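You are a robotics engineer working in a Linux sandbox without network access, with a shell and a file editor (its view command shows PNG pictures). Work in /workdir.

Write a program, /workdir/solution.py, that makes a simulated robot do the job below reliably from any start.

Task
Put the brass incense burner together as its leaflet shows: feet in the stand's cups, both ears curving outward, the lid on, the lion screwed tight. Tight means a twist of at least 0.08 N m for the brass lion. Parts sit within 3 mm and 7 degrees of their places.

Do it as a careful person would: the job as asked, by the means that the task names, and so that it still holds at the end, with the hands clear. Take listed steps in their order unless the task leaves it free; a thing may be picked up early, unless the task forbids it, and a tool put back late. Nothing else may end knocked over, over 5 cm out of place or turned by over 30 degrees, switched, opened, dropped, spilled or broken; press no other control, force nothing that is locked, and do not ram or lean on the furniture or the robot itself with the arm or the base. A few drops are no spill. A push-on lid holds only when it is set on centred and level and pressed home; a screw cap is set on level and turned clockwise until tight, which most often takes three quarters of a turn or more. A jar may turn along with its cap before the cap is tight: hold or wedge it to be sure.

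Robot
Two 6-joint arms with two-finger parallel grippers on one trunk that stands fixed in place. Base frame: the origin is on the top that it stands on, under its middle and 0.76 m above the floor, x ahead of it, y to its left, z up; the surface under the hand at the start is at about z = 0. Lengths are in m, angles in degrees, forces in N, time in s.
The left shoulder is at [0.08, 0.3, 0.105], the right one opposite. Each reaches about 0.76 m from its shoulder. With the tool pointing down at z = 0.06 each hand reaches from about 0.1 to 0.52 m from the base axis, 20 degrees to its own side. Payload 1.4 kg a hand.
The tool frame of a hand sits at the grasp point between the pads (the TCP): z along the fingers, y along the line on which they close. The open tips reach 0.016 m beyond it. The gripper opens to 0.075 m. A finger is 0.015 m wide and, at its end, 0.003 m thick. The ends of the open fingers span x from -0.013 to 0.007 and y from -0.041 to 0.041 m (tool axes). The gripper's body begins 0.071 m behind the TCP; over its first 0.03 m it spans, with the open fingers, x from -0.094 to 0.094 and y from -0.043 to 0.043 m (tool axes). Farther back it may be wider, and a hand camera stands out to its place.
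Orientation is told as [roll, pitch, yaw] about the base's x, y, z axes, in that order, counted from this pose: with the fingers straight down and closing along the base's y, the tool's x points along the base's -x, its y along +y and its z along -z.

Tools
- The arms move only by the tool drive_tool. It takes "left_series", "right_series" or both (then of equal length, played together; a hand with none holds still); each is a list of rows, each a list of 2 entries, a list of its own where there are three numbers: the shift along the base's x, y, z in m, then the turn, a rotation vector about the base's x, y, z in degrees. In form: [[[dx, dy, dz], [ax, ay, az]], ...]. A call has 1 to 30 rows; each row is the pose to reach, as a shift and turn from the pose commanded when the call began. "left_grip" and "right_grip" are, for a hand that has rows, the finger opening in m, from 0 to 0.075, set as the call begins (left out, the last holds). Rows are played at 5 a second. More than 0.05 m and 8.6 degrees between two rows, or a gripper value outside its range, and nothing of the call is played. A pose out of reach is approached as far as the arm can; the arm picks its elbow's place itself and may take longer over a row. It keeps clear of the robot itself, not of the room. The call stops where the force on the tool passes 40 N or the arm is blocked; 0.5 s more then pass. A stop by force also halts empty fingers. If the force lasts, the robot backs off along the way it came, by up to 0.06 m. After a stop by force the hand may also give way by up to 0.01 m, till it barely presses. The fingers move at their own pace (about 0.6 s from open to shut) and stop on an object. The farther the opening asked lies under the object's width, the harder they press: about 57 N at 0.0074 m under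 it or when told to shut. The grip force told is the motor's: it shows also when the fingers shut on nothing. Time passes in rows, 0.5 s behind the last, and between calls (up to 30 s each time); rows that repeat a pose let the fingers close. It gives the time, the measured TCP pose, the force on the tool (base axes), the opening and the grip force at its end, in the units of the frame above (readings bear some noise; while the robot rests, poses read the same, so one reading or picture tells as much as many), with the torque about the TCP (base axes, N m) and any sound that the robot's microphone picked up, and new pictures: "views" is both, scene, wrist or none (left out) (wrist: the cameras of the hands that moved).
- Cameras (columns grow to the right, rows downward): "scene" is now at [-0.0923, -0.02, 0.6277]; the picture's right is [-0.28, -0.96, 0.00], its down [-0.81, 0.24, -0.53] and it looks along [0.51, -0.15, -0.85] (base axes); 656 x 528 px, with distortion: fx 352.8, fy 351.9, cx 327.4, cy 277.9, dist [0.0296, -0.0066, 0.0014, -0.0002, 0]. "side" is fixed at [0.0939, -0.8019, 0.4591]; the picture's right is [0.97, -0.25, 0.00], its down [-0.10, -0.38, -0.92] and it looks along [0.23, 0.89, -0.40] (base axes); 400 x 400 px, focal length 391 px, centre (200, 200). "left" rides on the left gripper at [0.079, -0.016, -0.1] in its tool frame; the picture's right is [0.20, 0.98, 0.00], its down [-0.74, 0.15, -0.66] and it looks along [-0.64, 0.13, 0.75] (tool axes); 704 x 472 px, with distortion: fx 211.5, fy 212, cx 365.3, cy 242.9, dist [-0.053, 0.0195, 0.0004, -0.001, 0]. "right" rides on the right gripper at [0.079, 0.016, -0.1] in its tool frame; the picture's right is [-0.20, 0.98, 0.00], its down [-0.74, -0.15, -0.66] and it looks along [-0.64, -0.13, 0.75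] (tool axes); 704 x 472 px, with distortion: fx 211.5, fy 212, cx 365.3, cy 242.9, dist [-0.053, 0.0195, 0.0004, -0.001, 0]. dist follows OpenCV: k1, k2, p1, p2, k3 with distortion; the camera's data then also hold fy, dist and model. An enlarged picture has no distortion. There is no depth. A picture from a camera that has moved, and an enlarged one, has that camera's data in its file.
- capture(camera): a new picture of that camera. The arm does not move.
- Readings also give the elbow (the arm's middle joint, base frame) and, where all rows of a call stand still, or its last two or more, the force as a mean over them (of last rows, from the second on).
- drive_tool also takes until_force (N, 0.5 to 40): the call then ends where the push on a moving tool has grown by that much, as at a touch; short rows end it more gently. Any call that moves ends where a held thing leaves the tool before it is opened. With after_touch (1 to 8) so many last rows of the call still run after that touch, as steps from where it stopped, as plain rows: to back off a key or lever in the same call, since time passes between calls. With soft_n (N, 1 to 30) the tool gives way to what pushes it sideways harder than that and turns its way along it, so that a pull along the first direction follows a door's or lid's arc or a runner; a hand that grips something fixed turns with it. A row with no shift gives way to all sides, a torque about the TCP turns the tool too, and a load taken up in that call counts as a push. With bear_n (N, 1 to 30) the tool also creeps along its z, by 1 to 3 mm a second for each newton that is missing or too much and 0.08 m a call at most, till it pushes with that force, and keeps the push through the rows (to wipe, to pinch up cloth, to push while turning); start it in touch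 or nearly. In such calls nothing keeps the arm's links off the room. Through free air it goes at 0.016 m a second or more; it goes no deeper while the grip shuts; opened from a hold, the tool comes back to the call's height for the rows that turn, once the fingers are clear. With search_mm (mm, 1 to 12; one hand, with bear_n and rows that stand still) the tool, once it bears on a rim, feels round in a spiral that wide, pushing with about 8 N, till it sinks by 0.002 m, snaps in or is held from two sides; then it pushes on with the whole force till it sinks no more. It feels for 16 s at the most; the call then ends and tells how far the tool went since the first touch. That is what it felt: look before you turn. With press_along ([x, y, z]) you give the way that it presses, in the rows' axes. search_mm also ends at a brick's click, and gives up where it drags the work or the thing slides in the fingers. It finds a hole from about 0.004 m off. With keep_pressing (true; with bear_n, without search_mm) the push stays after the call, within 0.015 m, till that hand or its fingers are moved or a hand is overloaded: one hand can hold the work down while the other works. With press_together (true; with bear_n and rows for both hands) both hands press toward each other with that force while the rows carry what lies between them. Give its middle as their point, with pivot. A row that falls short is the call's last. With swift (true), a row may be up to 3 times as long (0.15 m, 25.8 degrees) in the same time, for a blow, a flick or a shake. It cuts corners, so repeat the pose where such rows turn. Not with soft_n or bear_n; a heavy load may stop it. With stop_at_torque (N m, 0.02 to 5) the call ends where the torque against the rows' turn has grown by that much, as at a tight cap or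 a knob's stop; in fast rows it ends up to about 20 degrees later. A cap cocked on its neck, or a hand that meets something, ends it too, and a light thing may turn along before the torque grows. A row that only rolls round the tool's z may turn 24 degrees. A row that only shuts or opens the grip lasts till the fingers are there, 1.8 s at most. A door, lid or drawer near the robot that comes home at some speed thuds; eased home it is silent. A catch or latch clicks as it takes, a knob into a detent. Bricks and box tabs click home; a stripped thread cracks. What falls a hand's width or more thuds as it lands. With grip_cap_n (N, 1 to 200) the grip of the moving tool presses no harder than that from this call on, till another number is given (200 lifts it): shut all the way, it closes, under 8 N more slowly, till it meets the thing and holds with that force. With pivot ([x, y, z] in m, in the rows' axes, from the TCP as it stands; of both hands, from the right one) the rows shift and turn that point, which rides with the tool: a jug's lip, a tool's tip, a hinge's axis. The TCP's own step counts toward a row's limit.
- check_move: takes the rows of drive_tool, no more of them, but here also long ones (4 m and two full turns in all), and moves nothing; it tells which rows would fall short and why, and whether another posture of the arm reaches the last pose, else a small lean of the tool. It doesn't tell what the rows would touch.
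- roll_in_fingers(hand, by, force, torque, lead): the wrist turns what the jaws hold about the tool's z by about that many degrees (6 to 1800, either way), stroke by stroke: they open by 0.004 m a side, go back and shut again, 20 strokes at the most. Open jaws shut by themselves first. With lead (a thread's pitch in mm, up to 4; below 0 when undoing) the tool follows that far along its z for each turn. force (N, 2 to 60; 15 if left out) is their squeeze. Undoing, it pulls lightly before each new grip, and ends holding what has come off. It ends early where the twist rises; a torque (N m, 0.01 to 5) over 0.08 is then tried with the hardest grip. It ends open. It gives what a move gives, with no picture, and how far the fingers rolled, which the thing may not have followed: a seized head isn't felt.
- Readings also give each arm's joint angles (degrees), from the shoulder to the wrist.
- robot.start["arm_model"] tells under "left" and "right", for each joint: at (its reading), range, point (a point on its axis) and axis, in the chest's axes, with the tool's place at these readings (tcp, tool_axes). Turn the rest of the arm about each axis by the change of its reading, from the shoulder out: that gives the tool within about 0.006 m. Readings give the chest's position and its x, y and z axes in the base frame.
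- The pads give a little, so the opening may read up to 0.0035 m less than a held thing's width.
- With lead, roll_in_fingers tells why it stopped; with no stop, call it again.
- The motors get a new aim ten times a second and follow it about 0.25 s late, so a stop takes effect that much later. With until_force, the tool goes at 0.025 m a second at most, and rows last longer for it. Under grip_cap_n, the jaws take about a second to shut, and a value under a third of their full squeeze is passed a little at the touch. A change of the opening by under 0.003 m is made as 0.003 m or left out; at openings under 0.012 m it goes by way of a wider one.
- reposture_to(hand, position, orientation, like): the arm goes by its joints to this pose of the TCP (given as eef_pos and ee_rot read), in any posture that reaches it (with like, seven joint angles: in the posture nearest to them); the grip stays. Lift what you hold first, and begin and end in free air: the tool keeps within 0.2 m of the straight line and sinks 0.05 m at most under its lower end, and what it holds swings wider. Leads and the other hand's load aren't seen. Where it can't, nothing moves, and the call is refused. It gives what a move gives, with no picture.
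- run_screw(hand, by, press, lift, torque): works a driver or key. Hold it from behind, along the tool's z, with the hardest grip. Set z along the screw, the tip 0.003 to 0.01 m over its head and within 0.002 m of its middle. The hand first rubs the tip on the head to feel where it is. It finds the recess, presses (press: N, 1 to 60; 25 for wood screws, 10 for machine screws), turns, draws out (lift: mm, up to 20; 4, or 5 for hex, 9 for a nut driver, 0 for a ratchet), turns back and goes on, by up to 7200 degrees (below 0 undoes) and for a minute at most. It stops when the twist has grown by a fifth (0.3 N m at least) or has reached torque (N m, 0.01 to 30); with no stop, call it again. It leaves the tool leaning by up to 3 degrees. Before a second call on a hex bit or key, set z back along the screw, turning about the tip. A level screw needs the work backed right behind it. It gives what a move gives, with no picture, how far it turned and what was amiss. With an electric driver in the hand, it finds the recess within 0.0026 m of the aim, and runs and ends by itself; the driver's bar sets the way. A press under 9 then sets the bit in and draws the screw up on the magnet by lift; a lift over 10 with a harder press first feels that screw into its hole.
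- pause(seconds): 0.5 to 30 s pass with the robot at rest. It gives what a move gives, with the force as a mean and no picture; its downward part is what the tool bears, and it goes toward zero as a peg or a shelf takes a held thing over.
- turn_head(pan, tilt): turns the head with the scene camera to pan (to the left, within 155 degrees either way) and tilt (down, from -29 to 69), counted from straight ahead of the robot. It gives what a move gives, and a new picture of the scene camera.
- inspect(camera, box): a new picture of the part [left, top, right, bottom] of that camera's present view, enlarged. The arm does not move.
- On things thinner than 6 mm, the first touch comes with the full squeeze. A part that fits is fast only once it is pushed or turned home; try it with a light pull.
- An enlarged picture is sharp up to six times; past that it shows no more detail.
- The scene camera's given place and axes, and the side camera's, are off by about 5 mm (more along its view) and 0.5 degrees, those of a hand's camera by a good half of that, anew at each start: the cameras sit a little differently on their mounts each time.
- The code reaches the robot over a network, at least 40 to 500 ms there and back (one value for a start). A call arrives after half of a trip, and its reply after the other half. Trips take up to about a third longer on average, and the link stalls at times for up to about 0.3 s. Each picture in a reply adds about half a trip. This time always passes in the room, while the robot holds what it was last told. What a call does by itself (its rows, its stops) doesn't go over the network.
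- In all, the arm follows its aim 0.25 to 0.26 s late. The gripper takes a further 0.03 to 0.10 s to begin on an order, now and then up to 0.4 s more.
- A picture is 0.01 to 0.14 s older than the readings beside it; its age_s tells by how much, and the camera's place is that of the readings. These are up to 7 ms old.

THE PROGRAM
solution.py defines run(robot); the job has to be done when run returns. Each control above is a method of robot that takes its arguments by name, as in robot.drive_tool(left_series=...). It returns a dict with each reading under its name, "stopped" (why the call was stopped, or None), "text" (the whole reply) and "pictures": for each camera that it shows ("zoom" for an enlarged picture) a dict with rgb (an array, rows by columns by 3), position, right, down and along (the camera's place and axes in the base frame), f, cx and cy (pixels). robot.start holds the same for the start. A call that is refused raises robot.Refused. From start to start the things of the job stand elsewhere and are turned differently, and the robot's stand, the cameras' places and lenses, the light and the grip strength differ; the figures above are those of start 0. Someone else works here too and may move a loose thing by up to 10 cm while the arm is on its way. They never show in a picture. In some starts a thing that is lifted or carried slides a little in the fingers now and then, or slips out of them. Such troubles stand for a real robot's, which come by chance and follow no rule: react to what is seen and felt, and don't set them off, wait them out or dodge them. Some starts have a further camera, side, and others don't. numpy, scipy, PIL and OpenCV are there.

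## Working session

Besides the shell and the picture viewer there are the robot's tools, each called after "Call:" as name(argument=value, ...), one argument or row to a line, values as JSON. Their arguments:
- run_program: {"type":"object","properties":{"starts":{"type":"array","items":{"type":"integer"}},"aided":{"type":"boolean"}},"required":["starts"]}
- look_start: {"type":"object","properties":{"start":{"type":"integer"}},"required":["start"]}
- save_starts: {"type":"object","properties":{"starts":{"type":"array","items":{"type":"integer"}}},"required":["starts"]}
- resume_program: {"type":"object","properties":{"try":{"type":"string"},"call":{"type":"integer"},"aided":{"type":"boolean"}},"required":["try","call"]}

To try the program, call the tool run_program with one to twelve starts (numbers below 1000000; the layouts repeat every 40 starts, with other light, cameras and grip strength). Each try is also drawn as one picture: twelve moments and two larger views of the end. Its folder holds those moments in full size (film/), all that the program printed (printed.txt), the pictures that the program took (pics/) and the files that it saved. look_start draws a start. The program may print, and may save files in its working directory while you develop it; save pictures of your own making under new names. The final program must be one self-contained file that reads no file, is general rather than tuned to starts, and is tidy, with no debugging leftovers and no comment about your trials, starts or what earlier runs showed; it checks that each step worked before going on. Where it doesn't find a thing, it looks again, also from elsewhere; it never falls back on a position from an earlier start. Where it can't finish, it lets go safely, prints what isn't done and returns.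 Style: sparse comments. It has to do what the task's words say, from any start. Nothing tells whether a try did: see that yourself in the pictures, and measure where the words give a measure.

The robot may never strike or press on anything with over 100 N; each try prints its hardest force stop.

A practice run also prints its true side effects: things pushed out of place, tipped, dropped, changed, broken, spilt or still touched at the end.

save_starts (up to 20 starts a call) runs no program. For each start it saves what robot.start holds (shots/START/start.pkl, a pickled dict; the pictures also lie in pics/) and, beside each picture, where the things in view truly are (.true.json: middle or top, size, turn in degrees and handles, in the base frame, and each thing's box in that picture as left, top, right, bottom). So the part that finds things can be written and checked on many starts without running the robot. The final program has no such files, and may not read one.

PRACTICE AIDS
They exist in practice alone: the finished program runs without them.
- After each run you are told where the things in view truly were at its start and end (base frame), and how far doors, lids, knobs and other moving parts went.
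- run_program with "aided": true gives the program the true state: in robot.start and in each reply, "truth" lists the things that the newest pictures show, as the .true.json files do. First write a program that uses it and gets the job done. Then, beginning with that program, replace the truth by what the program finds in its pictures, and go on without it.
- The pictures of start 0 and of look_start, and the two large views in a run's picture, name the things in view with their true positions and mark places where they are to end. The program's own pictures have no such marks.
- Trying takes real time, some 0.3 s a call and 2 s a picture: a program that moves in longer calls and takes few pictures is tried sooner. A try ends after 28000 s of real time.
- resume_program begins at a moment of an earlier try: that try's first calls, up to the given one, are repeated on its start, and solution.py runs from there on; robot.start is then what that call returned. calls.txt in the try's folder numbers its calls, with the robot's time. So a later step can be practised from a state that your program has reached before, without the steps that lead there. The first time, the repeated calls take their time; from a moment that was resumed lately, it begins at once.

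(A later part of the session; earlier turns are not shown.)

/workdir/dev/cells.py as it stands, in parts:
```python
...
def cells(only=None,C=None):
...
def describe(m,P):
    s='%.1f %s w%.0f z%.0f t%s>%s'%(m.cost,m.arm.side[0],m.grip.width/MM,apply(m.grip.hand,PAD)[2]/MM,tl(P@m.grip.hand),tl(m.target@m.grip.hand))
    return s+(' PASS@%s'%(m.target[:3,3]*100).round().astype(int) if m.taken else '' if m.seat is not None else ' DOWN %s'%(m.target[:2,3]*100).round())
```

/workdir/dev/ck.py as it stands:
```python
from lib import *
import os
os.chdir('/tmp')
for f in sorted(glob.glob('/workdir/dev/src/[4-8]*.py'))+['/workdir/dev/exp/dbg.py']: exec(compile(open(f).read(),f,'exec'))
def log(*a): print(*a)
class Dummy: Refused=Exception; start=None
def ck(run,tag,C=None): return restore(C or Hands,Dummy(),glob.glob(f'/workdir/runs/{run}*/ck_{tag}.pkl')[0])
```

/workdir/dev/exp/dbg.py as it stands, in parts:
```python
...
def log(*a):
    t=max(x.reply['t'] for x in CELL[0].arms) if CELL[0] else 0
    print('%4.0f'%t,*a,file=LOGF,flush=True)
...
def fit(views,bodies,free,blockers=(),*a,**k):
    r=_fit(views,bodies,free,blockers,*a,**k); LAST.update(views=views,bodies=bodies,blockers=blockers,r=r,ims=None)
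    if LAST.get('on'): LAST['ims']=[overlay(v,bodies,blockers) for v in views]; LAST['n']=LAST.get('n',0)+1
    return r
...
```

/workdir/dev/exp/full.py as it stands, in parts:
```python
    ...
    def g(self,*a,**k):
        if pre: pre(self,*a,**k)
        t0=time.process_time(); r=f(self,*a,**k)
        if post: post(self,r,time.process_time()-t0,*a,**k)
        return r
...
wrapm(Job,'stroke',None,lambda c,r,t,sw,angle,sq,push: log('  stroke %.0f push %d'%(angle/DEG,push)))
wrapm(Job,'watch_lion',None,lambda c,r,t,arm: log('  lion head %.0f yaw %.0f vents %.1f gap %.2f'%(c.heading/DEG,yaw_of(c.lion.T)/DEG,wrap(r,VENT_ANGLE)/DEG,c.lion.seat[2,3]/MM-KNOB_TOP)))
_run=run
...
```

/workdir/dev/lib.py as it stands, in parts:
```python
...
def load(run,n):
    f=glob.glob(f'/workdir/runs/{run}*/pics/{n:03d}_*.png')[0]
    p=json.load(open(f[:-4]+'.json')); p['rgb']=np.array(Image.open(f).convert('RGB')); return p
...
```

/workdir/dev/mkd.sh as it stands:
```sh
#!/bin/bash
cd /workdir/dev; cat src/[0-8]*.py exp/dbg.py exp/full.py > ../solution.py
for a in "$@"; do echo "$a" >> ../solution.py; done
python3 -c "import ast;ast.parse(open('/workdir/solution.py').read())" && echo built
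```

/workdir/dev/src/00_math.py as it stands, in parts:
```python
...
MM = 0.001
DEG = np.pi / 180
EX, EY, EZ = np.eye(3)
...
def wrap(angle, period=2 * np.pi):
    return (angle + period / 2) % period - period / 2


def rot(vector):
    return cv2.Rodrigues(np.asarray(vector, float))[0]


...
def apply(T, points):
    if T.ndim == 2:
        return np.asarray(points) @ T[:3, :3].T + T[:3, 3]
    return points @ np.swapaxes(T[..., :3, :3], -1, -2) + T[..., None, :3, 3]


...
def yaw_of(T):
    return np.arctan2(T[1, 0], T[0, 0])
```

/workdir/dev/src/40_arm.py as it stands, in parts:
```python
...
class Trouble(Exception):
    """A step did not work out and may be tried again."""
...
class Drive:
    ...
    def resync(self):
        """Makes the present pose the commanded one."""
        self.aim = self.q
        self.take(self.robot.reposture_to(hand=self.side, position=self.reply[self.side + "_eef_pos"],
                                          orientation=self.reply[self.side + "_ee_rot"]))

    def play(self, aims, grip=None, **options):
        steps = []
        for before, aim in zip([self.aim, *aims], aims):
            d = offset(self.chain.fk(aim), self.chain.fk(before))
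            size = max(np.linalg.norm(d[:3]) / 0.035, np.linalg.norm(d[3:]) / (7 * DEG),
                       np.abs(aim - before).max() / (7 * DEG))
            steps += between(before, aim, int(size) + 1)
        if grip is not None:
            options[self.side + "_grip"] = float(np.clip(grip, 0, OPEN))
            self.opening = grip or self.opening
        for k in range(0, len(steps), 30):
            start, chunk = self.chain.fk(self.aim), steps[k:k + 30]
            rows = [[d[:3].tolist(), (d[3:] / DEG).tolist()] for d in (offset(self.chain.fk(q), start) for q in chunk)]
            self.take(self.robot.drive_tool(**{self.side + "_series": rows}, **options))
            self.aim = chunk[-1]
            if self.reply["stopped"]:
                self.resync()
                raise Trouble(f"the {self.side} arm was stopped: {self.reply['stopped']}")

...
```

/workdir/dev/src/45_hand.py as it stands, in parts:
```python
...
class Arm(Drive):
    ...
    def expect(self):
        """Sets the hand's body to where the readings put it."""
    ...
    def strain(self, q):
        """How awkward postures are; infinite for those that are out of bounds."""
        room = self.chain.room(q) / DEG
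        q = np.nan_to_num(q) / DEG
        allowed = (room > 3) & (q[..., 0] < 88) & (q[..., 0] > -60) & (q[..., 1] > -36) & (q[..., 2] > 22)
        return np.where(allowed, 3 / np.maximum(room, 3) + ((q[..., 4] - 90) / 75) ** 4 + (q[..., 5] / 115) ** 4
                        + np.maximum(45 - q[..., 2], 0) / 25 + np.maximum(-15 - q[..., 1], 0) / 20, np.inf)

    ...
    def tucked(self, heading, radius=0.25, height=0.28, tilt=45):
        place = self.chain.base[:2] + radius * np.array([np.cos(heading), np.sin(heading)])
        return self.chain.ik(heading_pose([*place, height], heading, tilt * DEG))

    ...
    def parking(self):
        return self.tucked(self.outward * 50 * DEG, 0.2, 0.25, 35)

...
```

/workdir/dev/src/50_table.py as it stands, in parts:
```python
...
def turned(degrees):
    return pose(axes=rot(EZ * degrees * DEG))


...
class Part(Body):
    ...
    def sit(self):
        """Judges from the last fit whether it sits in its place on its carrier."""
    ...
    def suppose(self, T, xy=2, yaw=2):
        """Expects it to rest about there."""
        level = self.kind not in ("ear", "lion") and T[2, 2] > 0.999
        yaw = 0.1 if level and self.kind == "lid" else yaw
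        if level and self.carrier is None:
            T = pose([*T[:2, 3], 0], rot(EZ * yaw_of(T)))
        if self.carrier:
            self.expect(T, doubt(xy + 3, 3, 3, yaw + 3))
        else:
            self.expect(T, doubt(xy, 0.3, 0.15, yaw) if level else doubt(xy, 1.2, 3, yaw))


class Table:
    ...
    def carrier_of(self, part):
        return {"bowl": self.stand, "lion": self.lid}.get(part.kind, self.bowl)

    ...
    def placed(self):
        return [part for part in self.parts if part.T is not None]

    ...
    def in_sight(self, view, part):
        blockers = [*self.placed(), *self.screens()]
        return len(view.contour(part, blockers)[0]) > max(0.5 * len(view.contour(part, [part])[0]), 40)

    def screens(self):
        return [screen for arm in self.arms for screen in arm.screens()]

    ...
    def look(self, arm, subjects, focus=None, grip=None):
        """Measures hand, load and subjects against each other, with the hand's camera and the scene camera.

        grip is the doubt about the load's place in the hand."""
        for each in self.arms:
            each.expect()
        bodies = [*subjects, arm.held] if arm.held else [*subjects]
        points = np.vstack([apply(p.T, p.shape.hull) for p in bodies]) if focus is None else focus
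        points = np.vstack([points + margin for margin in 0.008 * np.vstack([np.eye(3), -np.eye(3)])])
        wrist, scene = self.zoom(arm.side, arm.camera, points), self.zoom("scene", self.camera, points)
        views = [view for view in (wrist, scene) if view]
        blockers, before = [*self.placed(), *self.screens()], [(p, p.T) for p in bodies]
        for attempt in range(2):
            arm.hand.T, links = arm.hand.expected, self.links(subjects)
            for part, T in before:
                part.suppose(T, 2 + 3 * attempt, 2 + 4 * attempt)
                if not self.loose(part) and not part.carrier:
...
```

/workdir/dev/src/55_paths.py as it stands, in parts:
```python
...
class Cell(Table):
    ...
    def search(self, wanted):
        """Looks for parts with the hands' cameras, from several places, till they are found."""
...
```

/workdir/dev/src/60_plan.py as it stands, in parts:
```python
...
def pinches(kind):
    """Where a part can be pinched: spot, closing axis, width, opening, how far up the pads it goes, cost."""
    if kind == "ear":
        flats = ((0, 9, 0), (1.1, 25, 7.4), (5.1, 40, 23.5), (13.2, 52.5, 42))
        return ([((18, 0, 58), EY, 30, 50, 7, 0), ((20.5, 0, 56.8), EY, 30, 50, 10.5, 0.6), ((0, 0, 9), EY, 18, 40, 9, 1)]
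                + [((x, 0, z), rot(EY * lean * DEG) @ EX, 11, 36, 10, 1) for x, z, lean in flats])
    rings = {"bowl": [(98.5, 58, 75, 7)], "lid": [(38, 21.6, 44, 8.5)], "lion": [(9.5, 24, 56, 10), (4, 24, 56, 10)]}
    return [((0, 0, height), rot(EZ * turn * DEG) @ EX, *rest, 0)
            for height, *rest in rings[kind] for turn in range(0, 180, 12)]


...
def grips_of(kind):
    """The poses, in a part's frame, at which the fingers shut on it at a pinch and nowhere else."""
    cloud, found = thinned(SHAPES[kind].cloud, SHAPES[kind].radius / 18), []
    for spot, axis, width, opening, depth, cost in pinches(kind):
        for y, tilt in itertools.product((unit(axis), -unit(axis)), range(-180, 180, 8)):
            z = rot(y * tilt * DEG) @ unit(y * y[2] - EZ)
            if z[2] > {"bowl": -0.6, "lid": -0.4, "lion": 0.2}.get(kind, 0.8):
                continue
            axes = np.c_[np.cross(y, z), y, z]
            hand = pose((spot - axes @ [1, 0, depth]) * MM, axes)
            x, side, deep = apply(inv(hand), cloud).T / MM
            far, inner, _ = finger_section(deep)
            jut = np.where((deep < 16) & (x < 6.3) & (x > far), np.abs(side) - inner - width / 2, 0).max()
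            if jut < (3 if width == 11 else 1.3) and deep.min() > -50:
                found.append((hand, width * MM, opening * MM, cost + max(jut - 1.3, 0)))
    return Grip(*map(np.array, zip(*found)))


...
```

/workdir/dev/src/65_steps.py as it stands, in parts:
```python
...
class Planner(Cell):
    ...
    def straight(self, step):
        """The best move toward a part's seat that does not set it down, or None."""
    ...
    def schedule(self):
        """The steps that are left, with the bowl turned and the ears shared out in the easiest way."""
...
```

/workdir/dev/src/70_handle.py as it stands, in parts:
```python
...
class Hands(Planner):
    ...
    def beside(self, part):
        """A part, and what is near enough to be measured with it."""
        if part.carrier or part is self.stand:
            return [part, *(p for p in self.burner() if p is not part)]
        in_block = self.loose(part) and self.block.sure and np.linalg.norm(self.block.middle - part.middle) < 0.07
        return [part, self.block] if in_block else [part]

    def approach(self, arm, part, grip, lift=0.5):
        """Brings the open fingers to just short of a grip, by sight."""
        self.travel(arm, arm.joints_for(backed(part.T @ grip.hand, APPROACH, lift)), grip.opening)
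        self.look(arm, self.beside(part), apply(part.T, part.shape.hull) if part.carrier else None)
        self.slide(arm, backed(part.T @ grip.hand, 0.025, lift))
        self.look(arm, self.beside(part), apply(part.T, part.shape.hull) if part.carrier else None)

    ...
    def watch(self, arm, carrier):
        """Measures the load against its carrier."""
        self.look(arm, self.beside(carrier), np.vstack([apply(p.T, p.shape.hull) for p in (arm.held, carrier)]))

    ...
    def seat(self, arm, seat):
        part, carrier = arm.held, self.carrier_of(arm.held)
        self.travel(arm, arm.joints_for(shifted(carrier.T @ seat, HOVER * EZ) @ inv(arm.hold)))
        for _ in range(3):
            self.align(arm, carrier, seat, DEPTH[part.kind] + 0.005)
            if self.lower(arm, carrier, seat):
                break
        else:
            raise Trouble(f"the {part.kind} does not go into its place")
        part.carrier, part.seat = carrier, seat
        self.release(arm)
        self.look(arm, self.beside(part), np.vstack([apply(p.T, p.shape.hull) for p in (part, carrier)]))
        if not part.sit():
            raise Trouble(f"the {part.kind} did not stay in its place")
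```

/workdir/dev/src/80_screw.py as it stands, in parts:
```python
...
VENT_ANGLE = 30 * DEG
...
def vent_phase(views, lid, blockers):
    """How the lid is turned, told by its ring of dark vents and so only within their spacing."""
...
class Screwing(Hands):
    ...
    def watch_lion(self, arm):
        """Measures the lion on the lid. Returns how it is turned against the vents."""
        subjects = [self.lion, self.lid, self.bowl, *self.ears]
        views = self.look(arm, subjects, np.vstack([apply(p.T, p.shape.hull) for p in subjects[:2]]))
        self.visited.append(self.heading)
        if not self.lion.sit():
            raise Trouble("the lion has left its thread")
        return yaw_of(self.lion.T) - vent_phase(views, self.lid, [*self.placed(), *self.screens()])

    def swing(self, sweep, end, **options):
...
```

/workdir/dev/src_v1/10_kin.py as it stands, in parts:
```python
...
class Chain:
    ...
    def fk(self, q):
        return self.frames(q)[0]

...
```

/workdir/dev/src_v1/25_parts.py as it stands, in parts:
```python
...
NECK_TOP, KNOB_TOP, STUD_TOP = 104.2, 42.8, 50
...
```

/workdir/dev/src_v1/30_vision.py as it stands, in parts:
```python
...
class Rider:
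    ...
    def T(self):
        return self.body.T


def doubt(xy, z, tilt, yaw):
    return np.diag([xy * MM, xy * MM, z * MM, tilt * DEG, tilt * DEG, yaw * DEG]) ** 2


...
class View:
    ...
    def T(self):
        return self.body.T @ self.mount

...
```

```bash
cd /workdir/dev && python3 - <<'E'
import re
def sub(f,a,b,n=1):
    s=open('src/'+f).read(); assert s.count(a)>=1,(f,a); 
    if n==1: assert s.count(a)==1,(f,a,s.count(a))
    open('src/'+f,'w').write(s.replace(a,b))
sub('50_table.py',"        points = np.vstack([apply(p.T, p.shape.hull) for p in bodies]) if focus is None else focus\n","        points = np.vstack([apply(p.T, p.shape.hull) for p in focus or bodies])\n")
sub('50_table.py','        grip is the doubt about the load\'s place in the hand."""','        focus names the parts to zoom in on; grip is the doubt about the load\'s place in the hand."""')
sub('50_table.py','level = self.kind not in ("ear", "lion") and T[2, 2] > 0.999','level = self.kind != "ear" and T[2, 2] > (0.99 if self.kind == "lion" else 0.999)')
sub('70_handle.py',"self.look(arm, self.beside(part), apply(part.T, part.shape.hull) if part.carrier else None)","self.look(arm, self.beside(part), [part] if part.carrier else None)",2)
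sub('70_handle.py',"np.vstack([apply(p.T, p.shape.hull) for p in (arm.held, carrier)]))","[arm.held, carrier])")
sub('70_handle.py',"np.vstack([apply(p.T, p.shape.hull) for p in (part, carrier)]))","[part, carrier])")
sub('40_arm.py','''            if self.reply["stopped"]:
                self.resync()
                raise Trouble(f"the {self.side} arm was stopped: {self.reply['stopped']}")''','''            if why := self.reply["stopped"]:
                self.resync()
                raise Trouble(why)''')
sub('80_screw.py','''        subjects = [self.lion, self.lid, self.bowl, *self.ears]
        views = self.look(arm, subjects, np.vstack([apply(p.T, p.shape.hull) for p in subjects[:2]]))
        self.visited.append(self.heading)
        if not self.lion.sit():
            raise Trouble("the lion has left its thread")
        return yaw_of(self.lion.T) - vent_phase(views, self.lid, [*self.placed(), *self.screens()])
''','''        lion, screens = self.lion, self.screens
        views = self.look(arm, [self.lid, lion, self.bowl, *self.ears], [self.lid, lion])
        self.visited.append(self.heading)
        blockers, results = [*self.placed(), *screens()], []
        for turns in ((0, 15, -15), range(30, 345, 15)):
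            for turn in turns:
                lion.expect(self.lid.T @ lion.seat @ turned(turn), doubt(0.4, 0.7, 0.5, 30))
                support = fit(views, [lion], [lion], blockers, (3, 2, 1.2, 0.8))
                results.append((support.get((views[0], lion), 0), lion.T))
            lion.support, lion.T = max(results, key=lambda result: result[0])
            if lion.support > 0.5:
                break
        if lion.support < 0.3 or not lion.sit():
            raise Trouble("the lion has left its thread")
        return yaw_of(lion.T) - vent_phase(views, self.lid, blockers)
''')
sub('80_screw.py','lion, screens = self.lion, self.screens','lion = self.lion')
sub('80_screw.py','*self.placed(), *screens()]','*self.placed(), *self.screens()]')
sub('45_hand.py','''        return self.tucked(self.outward * 50 * DEG, 0.2, 0.25, 35)''','''        """Out of the scene camera's way, but low over the table as long as there is a load."""
        if self.held:
            return self.tucked(-self.outward * 20 * DEG, 0.2, 0.16, 20)
        return self.tucked(self.outward * 50 * DEG, 0.2, 0.25, 35)''')
s=open('exp/full.py').read()
s=s.replace("lambda c,r,t,arm: log('  lion head %.0f yaw %.0f vents %.1f gap %.2f'%(c.heading/DEG,yaw_of(c.lion.T)/DEG,wrap(r,VENT_ANGLE)/DEG,c.lion.seat[2,3]/MM-KNOB_TOP)))",
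"lambda c,r,t,arm: log('  lion head %.0f yaw %.1f vents %.1f gap %.2f sup %.2f'%(c.heading/DEG,yaw_of(c.lion.T)/DEG,wrap(r,VENT_ANGLE)/DEG,c.lion.seat[2,3]/MM-KNOB_TOP,c.lion.support),'true',tyaw(c,'lion'),tyaw(c,'lid'),'%.1fs'%t))\ndef tyaw(c,n):\n    T=c.robot.last.get('truth') or []\n    T=T['things'] if isinstance(T,dict) else T\n    return next((t['yaw'] for t in T if t['name'].endswith(n)),None)\nwrapm(Arm,'set_grip',None,lambda a,r,t,g,**k: g==0 and log('   shut',a.side,'%.1f'%(a.gap/MM),a.reply[a.side+'_grasp_force']))\nwrapm(Job,'travel',None,lambda c,r,t,a,*x,**k: a.held and log('   carried gap %.1f'%(a.gap/MM)))")
open('exp/full.py','w').write(s)
E
cat > t35.py <<'E'
from cells import *
c=ck('024_start14','06',Job)
for a in c.arms:
    a.held=c.lion; print(a.parking/DEG,a.strain(a.parking),a.chain.fk(a.parking)[:3,3])
E
export OMP_NUM_THREADS=1 OPENBLAS_NUM_THREADS=1; python3 t35.py; ./mkd.sh "ATTEMPTS=3" "RESUME='/workdir/runs/024_start1/ck_07.pkl'"
```

```text
[ 20.  -23.9 115.2  68.7  90.    0. ] 0.6017678597941598 [0.2 0.2 0.2]
[ 20.  -23.9 115.2  68.7  90.   -0. ] 0.6013033137795899 [ 0.2 -0.2  0.2]
built
```

Call:
resume_program(
  try="024_start1",
  call=253,
  aided=true,
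)

```text
start 1: the program ran to its end; ended at 963 s after 282 calls; force stops 0; side effects: none; picture: runs/025_start1/film.png
truly, at the start (base frame, m): burner stand middle [0.336, 0.043, 0.017], turned -47.0 degrees; burner bowl middle [0.44, -0.146, 0.052], turned -68.0 degrees; burner lid middle [0.218, 0.097, 0.025], turned -53.0 degrees; burner ear middle [0.159, -0.017, 0.012], turned -179.0 degrees; burner ear middle [0.54, -0.027, 0.053], turned 51.0 degrees; brass lion middle [0.217, -0.025, 0.01], turned 12.0 degrees; burner leaflet middle [0.526, 0.187, 0.133], turned -46.0 degrees; wooden ear block middle [0.504, -0.016, 0.014], turned -39.0 degrees; sweets box leaflet middle [0.637, 0.397, 0.133], turned 135.0 degrees; dining chair middle [0.526, -0.242, -0.342], turned -132.0 degrees
truly, at the end (base frame, m): burner stand middle [0.336, 0.043, 0.017], turned -47.0 degrees; burner bowl middle [0.336, 0.043, 0.078], turned 72.0 degrees; burner lid middle [0.336, 0.044, 0.148], turned 155.0 degrees; burner ear middle [0.314, -0.026, 0.128], turned -108.0 degrees; burner ear middle [0.358, 0.113, 0.128], turned 72.0 degrees; brass lion middle [0.338, 0.043, 0.189], turned -132.0 degrees
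Trying again: stopped in row 27 (left hand): the held thing left the tool; the commanded pose is now the measured one
```

```bash
cd /workdir/runs/025_start1 && grep -v ' look .* ok x1' log.txt | grep -v 'overview\|checkpoint' | cut -c1-170
```

```text
 424 MOVE lion 5.0 l w24 z5 t40>-52 0s
 447    shut left 21.6 51.8
 447   grasp lion gap 21.6 of 24.0
 450 seat left
 450    STOPPED stopped in row 27 (left hand): the held thing left the tool; the commanded pose is now the measured one
 461 TROUBLE stopped in row 27 (left hand): the held thing left the tool; the commanded pose is now the measured one @ play<play<follow<travel<g
 461 withdraw
 465 lose left
 480 MOVE lion 1.7 r w24 z4 t-11>84 1s
 509    shut right 21.8 51.8
 509   grasp lion gap 21.8 of 24.0
 512 seat right
 526    carried gap 21.8
 536   align [ 0.4 -0.1  1.4  0.7  0.3 -1. ]
 546   lower True [-0.1  0.1  0.6  0.2 -0.1 -0. ]
 561 enter left t30 -115..29
 572   lion head -43 yaw 1.8 vents 13.0 gap 3.50 sup 0.67 true 2.0 -71.0 0.7s
 575   lion head -43 yaw 2.4 vents 13.7 gap 3.50 sup 0.65 true 2.0 -71.0 0.7s
 582   lion head -79 yaw 1.2 vents 12.4 gap 3.38 sup 0.65 true 2.0 -71.0 0.7s
 586   lion head -115 yaw 1.9 vents 13.1 gap 3.50 sup 0.62 true 2.0 -71.0 0.7s
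 591   lion head -64 yaw 0.9 vents 12.3 gap 3.23 sup 0.66 true 2.0 -71.0 0.8s
 601    shut left 22.0 19.9
 608   stroke 51 push 4
 608   lion head -115 yaw -48.5 vents -7.0 gap 3.38 sup 0.64 true -47.0 -72.0 0.6s
 616   lion head -7 yaw -48.3 vents -7.8 gap 3.30 sup 0.68 true -47.0 -72.0 0.6s
 620   lion head 29 yaw -47.7 vents -6.4 gap 3.33 sup 0.67 true -47.0 -72.0 0.6s
 627    shut left 22.7 20.0
 639   stroke 144 push 4
 639   lion head -115 yaw 170.6 vents 3.3 gap 3.06 sup 0.60 true 169.0 -73.0 0.7s
 644   lion head -75 yaw 169.7 vents 2.3 gap 2.87 sup 0.61 true 169.0 -73.0 0.8s
 654    shut left 22.0 20.6
 660   stroke 40 push 4
 660   lion head -115 yaw 132.3 vents -5.2 gap 2.88 sup 0.64 true 133.0 -72.0 1.0s
 670   lion head 29 yaw 132.9 vents -4.8 gap 2.84 sup 0.65 true 133.0 -72.0 0.7s
 676    shut left 22.9 20.3
 688   stroke 144 push 4
 688   lion head -115 yaw -9.6 vents 3.3 gap 2.39 sup 0.62 true -9.0 -73.0 0.7s
 692   lion head -76 yaw -9.6 vents 3.1 gap 2.31 sup 0.67 true -9.0 -73.0 0.7s
 697    shut left 22.0 19.8
 703   stroke 40 push 4
 703   lion head -115 yaw -48.2 vents -5.7 gap 2.37 sup 0.64 true -47.0 -72.0 0.8s
 714   lion head 29 yaw -47.6 vents -5.4 gap 2.21 sup 0.64 true -47.0 -72.0 1.0s
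 724    shut left 22.9 20.1
 736   stroke 144 push 4
 736   lion head -115 yaw 171.9 vents 5.6 gap 1.94 sup 0.63 true 170.0 -74.0 0.8s
 741   lion head -74 yaw 170.5 vents 4.2 gap 1.83 sup 0.63 true 170.0 -74.0 1.4s
 748    shut left 22.0 20.3
 754   stroke 41 push 4
 754   lion head -115 yaw 133.8 vents -1.9 gap 1.92 sup 0.66 true 134.0 -74.0 1.1s
 765   lion head 29 yaw 134.9 vents -1.1 gap 1.87 sup 0.69 true 134.0 -74.0 1.0s
 776    shut left 22.7 19.7
 787   stroke 144 push 4
 787   lion head -115 yaw -8.5 vents 7.4 gap 1.57 sup 0.63 true -8.0 -76.0 0.9s
 792   lion head -75 yaw -8.7 vents 7.0 gap 1.28 sup 0.67 true -8.0 -76.0 0.9s
 798    shut left 22.0 20.3
 804   stroke 41 push 4
 804   lion head -115 yaw -47.6 vents -1.8 gap 1.37 sup 0.64 true -47.0 -76.0 0.7s
 814   lion head 29 yaw -47.2 vents -1.4 gap 1.26 sup 0.66 true -47.0 -76.0 1.1s
 824    shut left 22.7 19.9
 836   stroke 144 push 4
 836   lion head -115 yaw 171.6 vents 9.6 gap 0.93 sup 0.60 true 170.0 -78.0 1.1s
 841   lion head -74 yaw 170.6 vents 8.7 gap 0.83 sup 0.62 true 170.0 -78.0 1.1s
 852    shut left 22.0 20.2
 858   stroke 41 push 4
 858   lion head -115 yaw 132.9 vents 1.4 gap 0.85 sup 0.63 true 134.0 -79.0 1.1s
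 869   lion head 29 yaw 133.9 vents 2.2 gap 0.89 sup 0.67 true 134.0 -79.0 1.2s
 875    shut left 22.7 19.5
 887   stroke 144 push 4
 887   lion head -115 yaw -4.2 vents -1.7 gap 0.52 sup 0.63 true -3.0 -92.0 1.1s
 892   lion head -70 yaw -4.0 vents -1.7 gap 0.37 sup 0.64 true -3.0 -92.0 1.0s
 899    shut left 22.0 31.0
 905   stroke 45 push 13
 905   lion head -115 yaw -47.0 vents 11.6 gap 0.49 sup 0.62 true -46.0 -119.0 0.9s
 916   lion head 29 yaw -46.0 vents 12.3 gap 0.39 sup 0.64 true -46.0 -119.0 1.1s
 925    shut left 22.3 30.9
 932   stroke 47 push 13
 932   lion head -18 yaw -88.5 vents 12.4 gap 0.29 sup 0.67 true -88.0 -161.0 0.8s
 936   lion head 25 yaw -88.0 vents 12.9 gap 0.48 sup 0.68 true -88.0 -161.0 1.0s
 942    shut left 22.0 31.0
 948   stroke 47 push 13
 948   lion head -22 yaw -131.4 vents 13.5 gap 0.53 sup 0.67 true -132.0 155.0 0.8s
 948 leave left t30 -115..29
 963 END calls 535 []
```

```bash
cd /workdir/dev && cat > ed.py <<'E'
def sub(f,a,b,n=1):
    s=open('/workdir/dev/src/'+f).read(); assert s.count(a)>=1,(f,a)
    if n==1: assert s.count(a)==1,(f,a,s.count(a))
    open('/workdir/dev/src/'+f,'w').write(s.replace(a,b))
E
python3 - <<'E'
from ed import sub
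sub('60_plan.py','''    rings = {"bowl": [(98.5, 58, 75, 7)], "lid": [(38, 21.6, 44, 8.5)], "lion": [(9.5, 24, 56, 10), (4, 24, 56, 10)]}
    return [((0, 0, height), rot(EZ * turn * DEG) @ EX, *rest, 0)
            for height, *rest in rings[kind] for turn in range(0, 180, 12)]''','''    rings = {"bowl": [(98.5, 58, 75, 7, 0)], "lid": [(38, 21.6, 44, 8.5, 0)],
             "lion": [(9.5, 23, 56, 10, 0.8), (6, 23, 56, 7.5, 0), (4, 23, 56, 10, 1.2)]}
    return [((0, 0, height), rot(EZ * turn * DEG) @ EX, *rest)
            for height, *rest in rings[kind] for turn in range(0, 180, 12)]''')
sub('60_plan.py','if jut < (3 if width == 11 else 1.3) and deep.min() > -50:','if jut < {"ear": 3 if width == 11 else 1.3, "lion": 1.9}.get(kind, 1.3) and deep.min() > -50:')
E
cat > t35.py <<'E'
from cells import *
for k in ('lion','ear','lid','bowl'): g=grips_of(k); print(k,len(g.hand),np.unique(g.cost.round(1),return_counts=True) if k=='lion' else '')
E
export OMP_NUM_THREADS=1 OPENBLAS_NUM_THREADS=1; python3 t35.py
cat > t36.py <<'E'
from cells import *
for n,c in cells([int(a) for a in sys.argv[1:]],Screwing):
    t0=time.time(); steps=c.schedule()
    for st in steps[:-1]: st.part.T,st.part.carrier,st.part.seat,st.part.home=st.goals[0],c.carrier_of(st.part),st.seats[0],True
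    st=c.schedule()[0]; m=c.straight(st); print(n,'up' if c.lion.T[2,2]>.9 else '',m and describe(m,c.lion.T),m and '%.1f'%m.grip.cost,'%.1fs'%(time.time()-t0),flush=True)
E
(python3 t36.py $(seq 0 14) > o1.txt 2>&1 & python3 t36.py $(seq 15 29) > o2.txt 2>&1; wait); cat o1.txt o2.txt
```

```text
lion 978 (array([0. , 0.1, 0.2, 0.3, 0.4, 0.5, 0.6, 0.8, 0.9, 1. , 1.1, 1.2, 1.3, 1.4, 1.5, 1.6, 1.7, 1.8]), array([166,  64,  45,   5,   9,  11,   8,  84,  89,  53,   1, 184, 154,  70,   9,  10,  11,   5]))
ear 300 
lid 480 
bowl 420 
0  3.3 r w23 z4 t-19>76 1.3 20.5s
1  2.8 l w23 z5 t34>-60 1.3 21.4s
2  1.6 l w23 z4 t-5>92 1.2 16.8s
3  1.9 l w23 z4 t4>100 1.2 18.4s
4  None None 17.3s
5  None None 15.1s
6  None None 18.9s
7  4.5 l w23 z4 t4>100 1.2 22.9s
8 up 4.0 l w23 z11 t-36>-36 0.9 20.4s
9  None None 16.5s
10  2.0 r w23 z4 t-21>76 1.3 20.3s
11  2.6 r w23 z4 t-22>76 1.3 18.1s
12  3.0 l w23 z4 t-21>76 1.3 21.8s
13  2.1 l w23 z4 t13>100 1.2 18.2s
14 up 3.1 l w23 z11 t-36>-36 0.9 17.9s
15  None None 20.6s
16  2.7 r w23 z4 t-5>92 1.2 20.0s
17  3.4 r w23 z4 t-6>92 1.2 22.9s
18  2.5 r w23 z4 t-21>76 1.3 17.5s
19  2.3 r w23 z4 t-5>92 1.2 18.6s
20  1.7 l w23 z4 t4>100 1.2 16.8s
21  3.6 l w23 z4 t-8>92 1.2 20.1s
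22  2.7 r w23 z5 t45>-52 1.3 21.2s
23 up None None 19.4s
24  3.4 r w23 z4 t-21>76 1.3 22.7s
25  2.1 r w23 z4 t-17>84 1.2 18.5s
26  1.8 r w23 z4 t-20>76 1.3 23.3s
27  2.0 r w23 z4 t-20>76 1.3 17.8s
28  None None 17.1s
29  None None 18.0s
```

```bash
cd /workdir/dev && python3 - <<'E'
from ed import sub
sub('60_plan.py','(9.5, 23, 56, 10, 0.8), (6, 23, 56, 7.5, 0), (4, 23, 56, 10, 1.2)','(9.5, 23, 56, 10, 0.8), (4, 23, 56, 7.5, 0), (4, 23, 56, 10, 1.5)')
E
cat > t36.py <<'E'
from cells import *
for n,c in cells([int(a) for a in sys.argv[1:]],Screwing):
    f=f'/tmp/order{n}.pkl'
    if not os.path.exists(f): pickle.dump([(c.parts.index(st.part),st.goals[0],st.seats[0]) for st in c.schedule()[:-1]],open(f,'wb'))
    for i,T,seat in pickle.load(open(f,'rb')): p=c.parts[i]; p.T,p.carrier,p.seat,p.home=T,c.carrier_of(p),seat,True
    t0=time.time(); st=c.schedule()[0]; m=c.straight(st); print(n,'up' if c.lion.T[2,2]>.9 else '',m and describe(m,c.lion.T),m and '%.1f'%m.grip.cost,'%.1fs'%(time.time()-t0),flush=True)
E
export OMP_NUM_THREADS=1 OPENBLAS_NUM_THREADS=1; (python3 t36.py $(seq 0 14) > o1.txt 2>&1 & python3 t36.py $(seq 15 29) > o2.txt 2>&1; wait); cat o1.txt o2.txt
```

```text
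0  3.6 r w23 z4 t-19>76 1.6 0.5s
1  3.1 l w23 z5 t34>-60 1.6 1.6s
2  0.3 l w23 z4 t3>100 0.0 0.5s
3  0.6 l w23 z4 t4>100 0.0 0.8s
4  None None 0.5s
5  None None 0.3s
6  None None 0.3s
7  3.4 l w23 z4 t4>100 0.0 1.5s
8 up 4.0 l w23 z11 t-36>-36 0.9 0.5s
9  None None 0.3s
10  2.3 r w23 z4 t-21>76 1.6 2.0s
11  2.9 r w23 z4 t-22>76 1.6 1.1s
12  2.3 l w23 z4 t-7>92 0.0 0.6s
13  1.1 l w23 z4 t3>100 0.0 1.7s
14 up 3.1 l w23 z11 t-36>-36 0.9 0.6s
15  None None 0.6s
16  3.0 r w23 z4 t-5>92 1.5 2.0s
17  3.7 r w23 z4 t-6>92 1.5 3.1s
18  1.7 r w23 z4 t37>-60 0.0 0.6s
19  1.2 l w23 z4 t4>100 0.0 2.2s
20  0.5 l w23 z4 t4>100 0.0 0.6s
21  3.9 l w23 z4 t-8>92 1.5 0.7s
22  1.4 r w23 z4 t45>-52 0.0 0.4s
23 up None None 0.5s
24  3.7 r w23 z4 t-21>76 1.6 0.4s
25  2.4 r w23 z4 t-17>84 1.5 2.3s
26  1.4 l w23 z4 t44>-52 0.0 2.1s
27  2.3 r w23 z4 t-20>76 1.6 0.5s
28  2.9 l w23 z4 t44>-52 0.0 0.8s
29  None None 1.3s
```

```bash
cd /workdir/dev && cat > summ.py <<'E'
import sys,glob,re
for d in sorted(glob.glob('/workdir/runs/%s_start*'%sys.argv[1]),key=lambda s:(s.split('/')[-1][:3],int(s.split('start')[1]))):
    L=open(d+'/log.txt').read().splitlines(); out=[]
    print('==',d.split('/')[-1],L[-1][:90], 'strokes',sum('stroke' in l and 'TROUBLE' not in l for l in L),'enters',sum(' enter ' in l for l in L))
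    print('   ',' '.join(l.split()[2][:4]+l.split()[3]+l.split()[4]+('P' if 'PASS' in l else 'D' if 'DOWN' in l else '') for l in L if ' MOVE ' in l))
    for l in L:
        if 'TROUBLE' in l: print('   ',re.sub(r'<g\b|<play|look<look','',l).replace('; the commanded pose is now the measured one','')[:170])
        elif 'SOUND' in l or 'CRASH' in l or 'search' in l or 'lower False' in l or re.search(r'sit \w+ False',l): print('   ',l[:120])
        elif 'FAIL' in l: print('   ',l.split('hand')[0])
        elif ' look ' in l and 'hold' in l:
            v=[float(x) for x in re.findall(r'-?\d+\.\d*',l.split('hold')[1].split(']')[0])]
            if sum(x*x for x in v[:3])>3**2 or sum(x*x for x in v[3:])>7**2: print('   ',' '.join(l.split()[:6]),l.split('hand')[0].split()[-1],'hold',v)
E
./mkd.sh "ATTEMPTS=8"
```

```text
built
```

Call:
run_program(
  starts=[0,2,3,4,5,6,7,8],
  aided=true,
)

```text
start 0: the program ran to its end; ended at 1001 s after 529 calls; force stops 0; side effects: none; picture: runs/026_start0/film.png
truly, at the start (base frame, m): burner stand middle [0.237, -0.033, 0.017], turned -98.0 degrees; burner bowl middle [0.298, -0.244, 0.052], turned -94.0 degrees; burner lid middle [0.405, 0.001, 0.025], turned -173.0 degrees; burner ear middle [0.428, -0.234, 0.053], turned 8.0 degrees; burner ear middle [0.337, -0.095, 0.012], turned 66.0 degrees; brass lion middle [0.462, -0.104, 0.01], turned 56.0 degrees; wooden ear block middle [0.418, -0.27, 0.014], turned -82.0 degrees; burner leaflet middle [0.599, -0.14, 0.133], turned -90.0 degrees; dining chair middle [0.301, -0.443, -0.342], turned -177.0 degrees
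truly, at the end (base frame, m): burner stand middle [0.237, -0.033, 0.017], turned -98.0 degrees; burner bowl middle [0.237, -0.033, 0.078], turned -100.0 degrees; burner lid middle [0.237, -0.033, 0.148], turned 87.0 degrees; burner ear middle [0.249, 0.039, 0.128], turned 80.0 degrees; burner ear middle [0.225, -0.104, 0.128], turned -100.0 degrees; brass lion middle [0.237, -0.034, 0.189], turned -151.0 degrees; wooden ear block middle [0.416, -0.271, 0.014], turned -82.0 degrees; fish sauce bottle cap middle [-0.05, 0.12, 0.264], turned 110.0 degrees; fish sauce bottle middle [-0.05, 0.12, 0.134], turned 110.0 degrees
The burner is assembled.

start 2: the program ran to its end; ended at 1162 s after 507 calls; force stops 0; side effects: burner bowl is still touched; picture: runs/026_start2/film.png
truly, at the start (base frame, m): burner stand middle [0.31, -0.11, 0.017], turned -90.0 degrees; burner bowl middle [0.147, -0.183, 0.052], turned -92.0 degrees; burner lid middle [0.39, 0.0, 0.025], turned -90.0 degrees; burner ear middle [0.326, 0.076, 0.012], turned 11.0 degrees; burner ear middle [0.293, -0.335, 0.053], turned -9.0 degrees; brass lion middle [0.217, 0.018, 0.01], turned -130.0 degrees; wooden ear block middle [0.284, -0.298, 0.014], turned -99.0 degrees; burner leaflet middle [0.549, -0.14, 0.133], turned -90.0 degrees
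truly, at the end (base frame, m): burner stand middle [0.31, -0.11, 0.017], turned -90.0 degrees; burner bowl middle [0.142, -0.193, 0.057], turned -115.0 degrees; burner lid middle [0.39, 0.0, 0.025], turned -90.0 degrees; burner ear middle [0.326, 0.076, 0.012], turned 11.0 degrees; burner ear middle [0.293, -0.335, 0.053], turned -9.0 degrees; brass lion middle [0.203, 0.172, 0.01], turned -170.0 degrees; wooden ear block middle [0.284, -0.298, 0.014], turned -99.0 degrees; fish sauce bottle cap middle [-0.1, 0.12, 0.264], turned 110.0 degrees
Trying again: stopped in row 15 (right hand): the held thing left the tool; the commanded pose is now the measured one
Trying again: the bowl is not to be found
Trying again: the bowl is not to be found
Trying again: the bowl is not to be found
Trying again: the bowl is not to be found
Trying again: the bowl is not to be found
Trying again: the bowl is not to be found
Trying again: the bowl is not to be found
Not done: the bowl is not in its place; the ear is not in its place; the ear is not in its place; the lid is not in its place; the lion is not in its place; the lion is not screwed tight

start 3: the program ran to its end; ended at 1081 s after 527 calls; force stops 0; side effects: none; picture: runs/026_start3/film.png
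truly, at the start (base frame, m): burner stand middle [0.345, -0.006, 0.017], turned -36.0 degrees; burner bowl middle [0.414, -0.193, 0.052], turned -58.0 degrees; burner lid middle [0.234, 0.071, 0.025], turned 38.0 degrees; burner ear middle [0.487, -0.08, 0.053], turned 52.0 degrees; burner ear middle [0.542, -0.123, 0.053], turned 52.0 degrees; brass lion middle [0.155, -0.051, 0.01], turned 165.0 degrees; wooden ear block middle [0.506, -0.113, 0.014], turned -38.0 degrees; burner leaflet middle [0.527, 0.111, 0.133], turned -46.0 degrees; sweets box leaflet middle [0.637, 0.326, 0.133], turned 135.0 degrees; lotus seed dish middle [0.612, 0.562, 0.023], turned 145.0 degrees; dining chair middle [0.526, -0.313, -0.342], turned -132.0 degrees
truly, at the end (base frame, m): burner stand middle [0.345, -0.006, 0.017], turned -36.0 degrees; burner bowl middle [0.346, -0.006, 0.078], turned 83.0 degrees; burner lid middle [0.344, -0.005, 0.148], turned -83.0 degrees; burner ear middle [0.337, -0.078, 0.128], turned -97.0 degrees; burner ear middle [0.354, 0.066, 0.128], turned 83.0 degrees; brass lion middle [0.343, -0.004, 0.189], turned 47.0 degrees; fish sauce bottle cap middle [-0.12, -0.163, 0.264], turned 155.0 degrees; fish sauce bottle middle [-0.12, -0.163, 0.134], turned 155.0 degrees
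The burner is assembled.

start 4: the program ran to its end; ended at 412 s after 157 calls; force stops 0; side effects: none; picture: runs/026_start4/film.png
truly, at the start (base frame, m): burner stand middle [0.332, -0.035, 0.017], turned -45.0 degrees; burner bowl middle [0.391, -0.238, 0.052], turned -20.0 degrees; burner lid middle [0.246, 0.066, 0.025], turned 166.0 degrees; burner ear middle [0.206, -0.061, 0.012], turned -33.0 degrees; burner ear middle [0.565, -0.147, 0.053], turned 38.0 degrees; brass lion middle [0.383, 0.055, 0.01], turned 94.0 degrees; wooden ear block middle [0.532, -0.129, 0.014], turned -52.0 degrees; burner leaflet middle [0.522, 0.112, 0.133], turned -45.0 degrees; sweets box leaflet middle [0.637, 0.326, 0.133], turned 135.0 degrees; dining chair middle [0.526, -0.313, -0.342], turned -132.0 degrees
truly, at the end (base frame, m): burner stand middle [0.332, -0.035, 0.017], turned -45.0 degrees; burner bowl middle [0.391, -0.238, 0.052], turned -20.0 degrees; burner lid middle [0.246, 0.066, 0.025], turned 166.0 degrees; burner ear middle [0.206, -0.061, 0.012], turned -33.0 degrees; burner ear middle [0.565, -0.147, 0.053], turned 38.0 degrees; brass lion middle [0.129, 0.115, 0.01], turned 117.0 degrees; fish sauce bottle cap middle [-0.12, -0.163, 0.264], turned 155.0 degrees; fish sauce bottle middle [-0.12, -0.163, 0.134], turned 155.0 degrees
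Trying again: the lion is not where it was expected
Trying again: the bowl is not where it was expected
Trying again: the bowl is not where it was expected
Trying again: the bowl is not where it was expected
Trying again: the bowl is not where it was expected
Trying again: the bowl is not where it was expected
Trying again: the bowl is not where it was expected
Trying again: the bowl is not where it was expected
Not done: the bowl is not in its place; the ear is not in its place; the ear is not in its place; the lid is not in its place; the lion is not in its place; the lion is not screwed tight

start 5: the program ran to its end; ended at 465 s after 175 calls; force stops 0; side effects: burner bowl is still touched; picture: runs/026_start5/film.png
truly, at the start (base frame, m): burner stand middle [0.318, 0.063, 0.017], turned -39.0 degrees; burner bowl middle [0.389, -0.155, 0.052], turned -40.0 degrees; burner lid middle [0.201, 0.117, 0.025], turned 44.0 degrees; burner ear middle [0.197, -0.071, 0.012], turned -40.0 degrees; burner ear middle [0.501, -0.064, 0.053], turned 56.0 degrees; brass lion middle [0.274, -0.042, 0.01], turned 74.0 degrees; burner leaflet middle [0.528, 0.188, 0.133], turned -46.0 degrees; wooden ear block middle [0.463, -0.057, 0.014], turned -34.0 degrees; sweets box leaflet middle [0.637, 0.397, 0.133], turned 135.0 degrees; dining chair middle [0.526, -0.242, -0.342], turned -132.0 degrees
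truly, at the end (base frame, m): burner stand middle [0.318, 0.063, 0.017], turned -39.0 degrees; burner bowl middle [0.255, -0.198, 0.101], turned -169.0 degrees; burner lid middle [0.201, 0.117, 0.025], turned 44.0 degrees; burner ear middle [0.197, -0.071, 0.012], turned -40.0 degrees; burner ear middle [0.501, -0.064, 0.053], turned 56.0 degrees; brass lion middle [0.274, -0.042, 0.01], turned 74.0 degrees; wooden ear block middle [0.463, -0.057, 0.014], turned -34.0 degrees; fish sauce bottle middle [-0.12, -0.092, 0.134], turned 155.0 degrees; fish sauce bottle cap middle [-0.12, -0.092, 0.264], turned 155.0 degrees; burner leaflet middle [0.528, 0.188, 0.133], turned -46.0 degrees
Trying again: the stand is not where it was expected
Trying again: the stand is not where it was expected
Trying again: the stand is not where it was expected
Trying again: the stand is not where it was expected
Trying again: the stand is not where it was expected
Trying again: the stand is not where it was expected
Trying again: the stand is not where it was expected
Trying again: the stand is not where it was expected
Not done: the bowl is not in its place; the ear is not in its place; the ear is not in its place; the lid is not in its place; the lion is not in its place; the lion is not screwed tight

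start 6: the program ran to its end; ended at 681 s after 367 calls; force stops 0; side effects: none; picture: runs/026_start6/film.png
truly, at the start (base frame, m): burner stand middle [0.323, 0.04, 0.017], turned -47.0 degrees; burner bowl middle [0.344, -0.179, 0.052], turned -56.0 degrees; burner lid middle [0.288, 0.196, 0.025], turned 55.0 degrees; burner ear middle [0.203, 0.052, 0.012], turned 125.0 degrees; burner ear middle [0.462, -0.107, 0.053], turned 37.0 degrees; brass lion middle [0.232, -0.069, 0.01], turned -27.0 degrees; burner leaflet middle [0.524, 0.185, 0.133], turned -45.0 degrees; wooden ear block middle [0.429, -0.088, 0.014], turned -53.0 degrees; sweets box leaflet middle [0.637, 0.397, 0.133], turned 135.0 degrees; dining chair middle [0.526, -0.242, -0.342], turned -132.0 degrees
truly, at the end (base frame, m): burner stand middle [0.323, 0.04, 0.017], turned -47.0 degrees; burner bowl middle [0.323, 0.041, 0.078], turned 73.0 degrees; burner lid middle [0.323, 0.04, 0.148], turned 91.0 degrees; burner ear middle [0.302, -0.028, 0.128], turned -107.0 degrees; burner ear middle [0.344, 0.11, 0.128], turned 73.0 degrees; brass lion middle [0.35, -0.1, 0.01], turned -157.0 degrees
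Trying again: stopped in row 4 (right hand): the held thing left the tool; the commanded pose is now the measured one
Trying again: stopped in row 5 (left hand): the held thing left the tool; the commanded pose is now the measured one
Trying again: stopped in row 8 (right hand): the held thing left the tool; the commanded pose is now the measured one
Trying again: there is no way to move the lion
Trying again: there is no way to move the lion
Trying again: there is no way to move the lion
Trying again: there is no way to move the lion
Trying again: there is no way to move the lion
Not done: the lion is not in its place; the lion is not screwed tight

start 7: the program ran to its end; ended at 907 s after 493 calls; force stops 0; side effects: none; picture: runs/026_start7/film.png
truly, at the start (base frame, m): burner stand middle [0.347, -0.005, 0.017], turned -41.0 degrees; burner bowl middle [0.353, -0.262, 0.052], turned -42.0 degrees; burner lid middle [0.257, 0.103, 0.025], turned -105.0 degrees; burner ear middle [0.471, -0.135, 0.053], turned 70.0 degrees; burner ear middle [0.179, -0.004, 0.012], turned -54.0 degrees; brass lion middle [0.219, -0.089, 0.01], turned -31.0 degrees; wooden ear block middle [0.499, -0.161, 0.014], turned -20.0 degrees; burner leaflet middle [0.522, 0.112, 0.133], turned -45.0 degrees; sweets box leaflet middle [0.637, 0.326, 0.133], turned 135.0 degrees; lotus seed dish middle [0.612, 0.562, 0.023], turned 145.0 degrees; dining chair middle [0.526, -0.313, -0.342], turned -132.0 degrees
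truly, at the end (base frame, m): burner stand middle [0.347, -0.005, 0.017], turned -41.0 degrees; burner bowl middle [0.289, -0.319, 0.046], turned -94.0 degrees; burner lid middle [0.257, 0.103, 0.025], turned -105.0 degrees; burner ear middle [0.471, -0.135, 0.053], turned 70.0 degrees; burner ear middle [0.179, -0.004, 0.012], turned -54.0 degrees; brass lion middle [0.219, -0.089, 0.01], turned -31.0 degrees; fish sauce bottle cap middle [-0.12, -0.163, 0.264], turned 155.0 degrees; fish sauce bottle middle [-0.12, -0.163, 0.134], turned 155.0 degrees
Trying again: stopped in row 10 (right hand): the held thing left the tool; the commanded pose is now the measured one
Trying again: the bowl is not to be found
Trying again: the bowl is not to be found
Trying again: the bowl is not to be found
Trying again: the bowl is not to be found
Trying again: the bowl is not to be found
Trying again: the bowl is not to be found
Trying again: the bowl is not to be found
Not done: the bowl is not in its place; the ear is not in its place; the ear is not in its place; the lid is not in its place; the lion is not in its place; the lion is not screwed tight

start 8: the program ran to its end; ended at 834 s after 432 calls; force stops 0; side effects: none; picture: runs/026_start8/film.png
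truly, at the start (base frame, m): burner stand middle [0.164, -0.101, 0.017], turned 164.0 degrees; burner bowl middle [0.392, -0.276, 0.052], turned -32.0 degrees; burner lid middle [0.252, 0.028, 0.025], turned -103.0 degrees; burner ear middle [0.463, -0.16, 0.053], turned 43.0 degrees; burner ear middle [0.342, -0.045, 0.012], turned 115.0 degrees; brass lion middle [0.245, -0.188, 0.023], turned -44.0 degrees; wooden ear block middle [0.476, -0.196, 0.014], turned -47.0 degrees; lotus seed dish middle [0.576, 0.527, 0.023], turned 145.0 degrees; burner leaflet middle [0.487, 0.077, 0.133], turned -45.0 degrees; sweets box leaflet middle [0.602, 0.291, 0.133], turned 135.0 degrees; dining chair middle [0.267, 0.568, -0.342], turned 45.0 degrees; dining chair middle [0.491, -0.348, -0.342], turned -132.0 degrees; sweets box lid middle [0.601, 0.707, 0.041], turned 135.0 degrees
truly, at the end (base frame, m): burner stand middle [0.164, -0.101, 0.017], turned 164.0 degrees; burner bowl middle [0.164, -0.1, 0.078], turned -76.0 degrees; burner lid middle [0.164, -0.101, 0.148], turned -121.0 degrees; burner ear middle [0.147, -0.03, 0.128], turned 104.0 degrees; burner ear middle [0.182, -0.171, 0.128], turned -76.0 degrees; brass lion middle [0.165, -0.101, 0.192], turned -115.0 degrees; fish sauce bottle cap middle [-0.156, -0.198, 0.264], turned 155.0 degrees
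Trying again: stopped in row 11 (right hand): the held thing left the tool; the commanded pose is now the measured one
Trying again: no hand can turn the lion
Trying again: no hand can turn the lion
Trying again: no hand can turn the lion
Trying again: no hand can turn the lion
Trying again: no hand can turn the lion
Trying again: no hand can turn the lion
Trying again: no hand can turn the lion
Not done: the lion is not screwed tight
```

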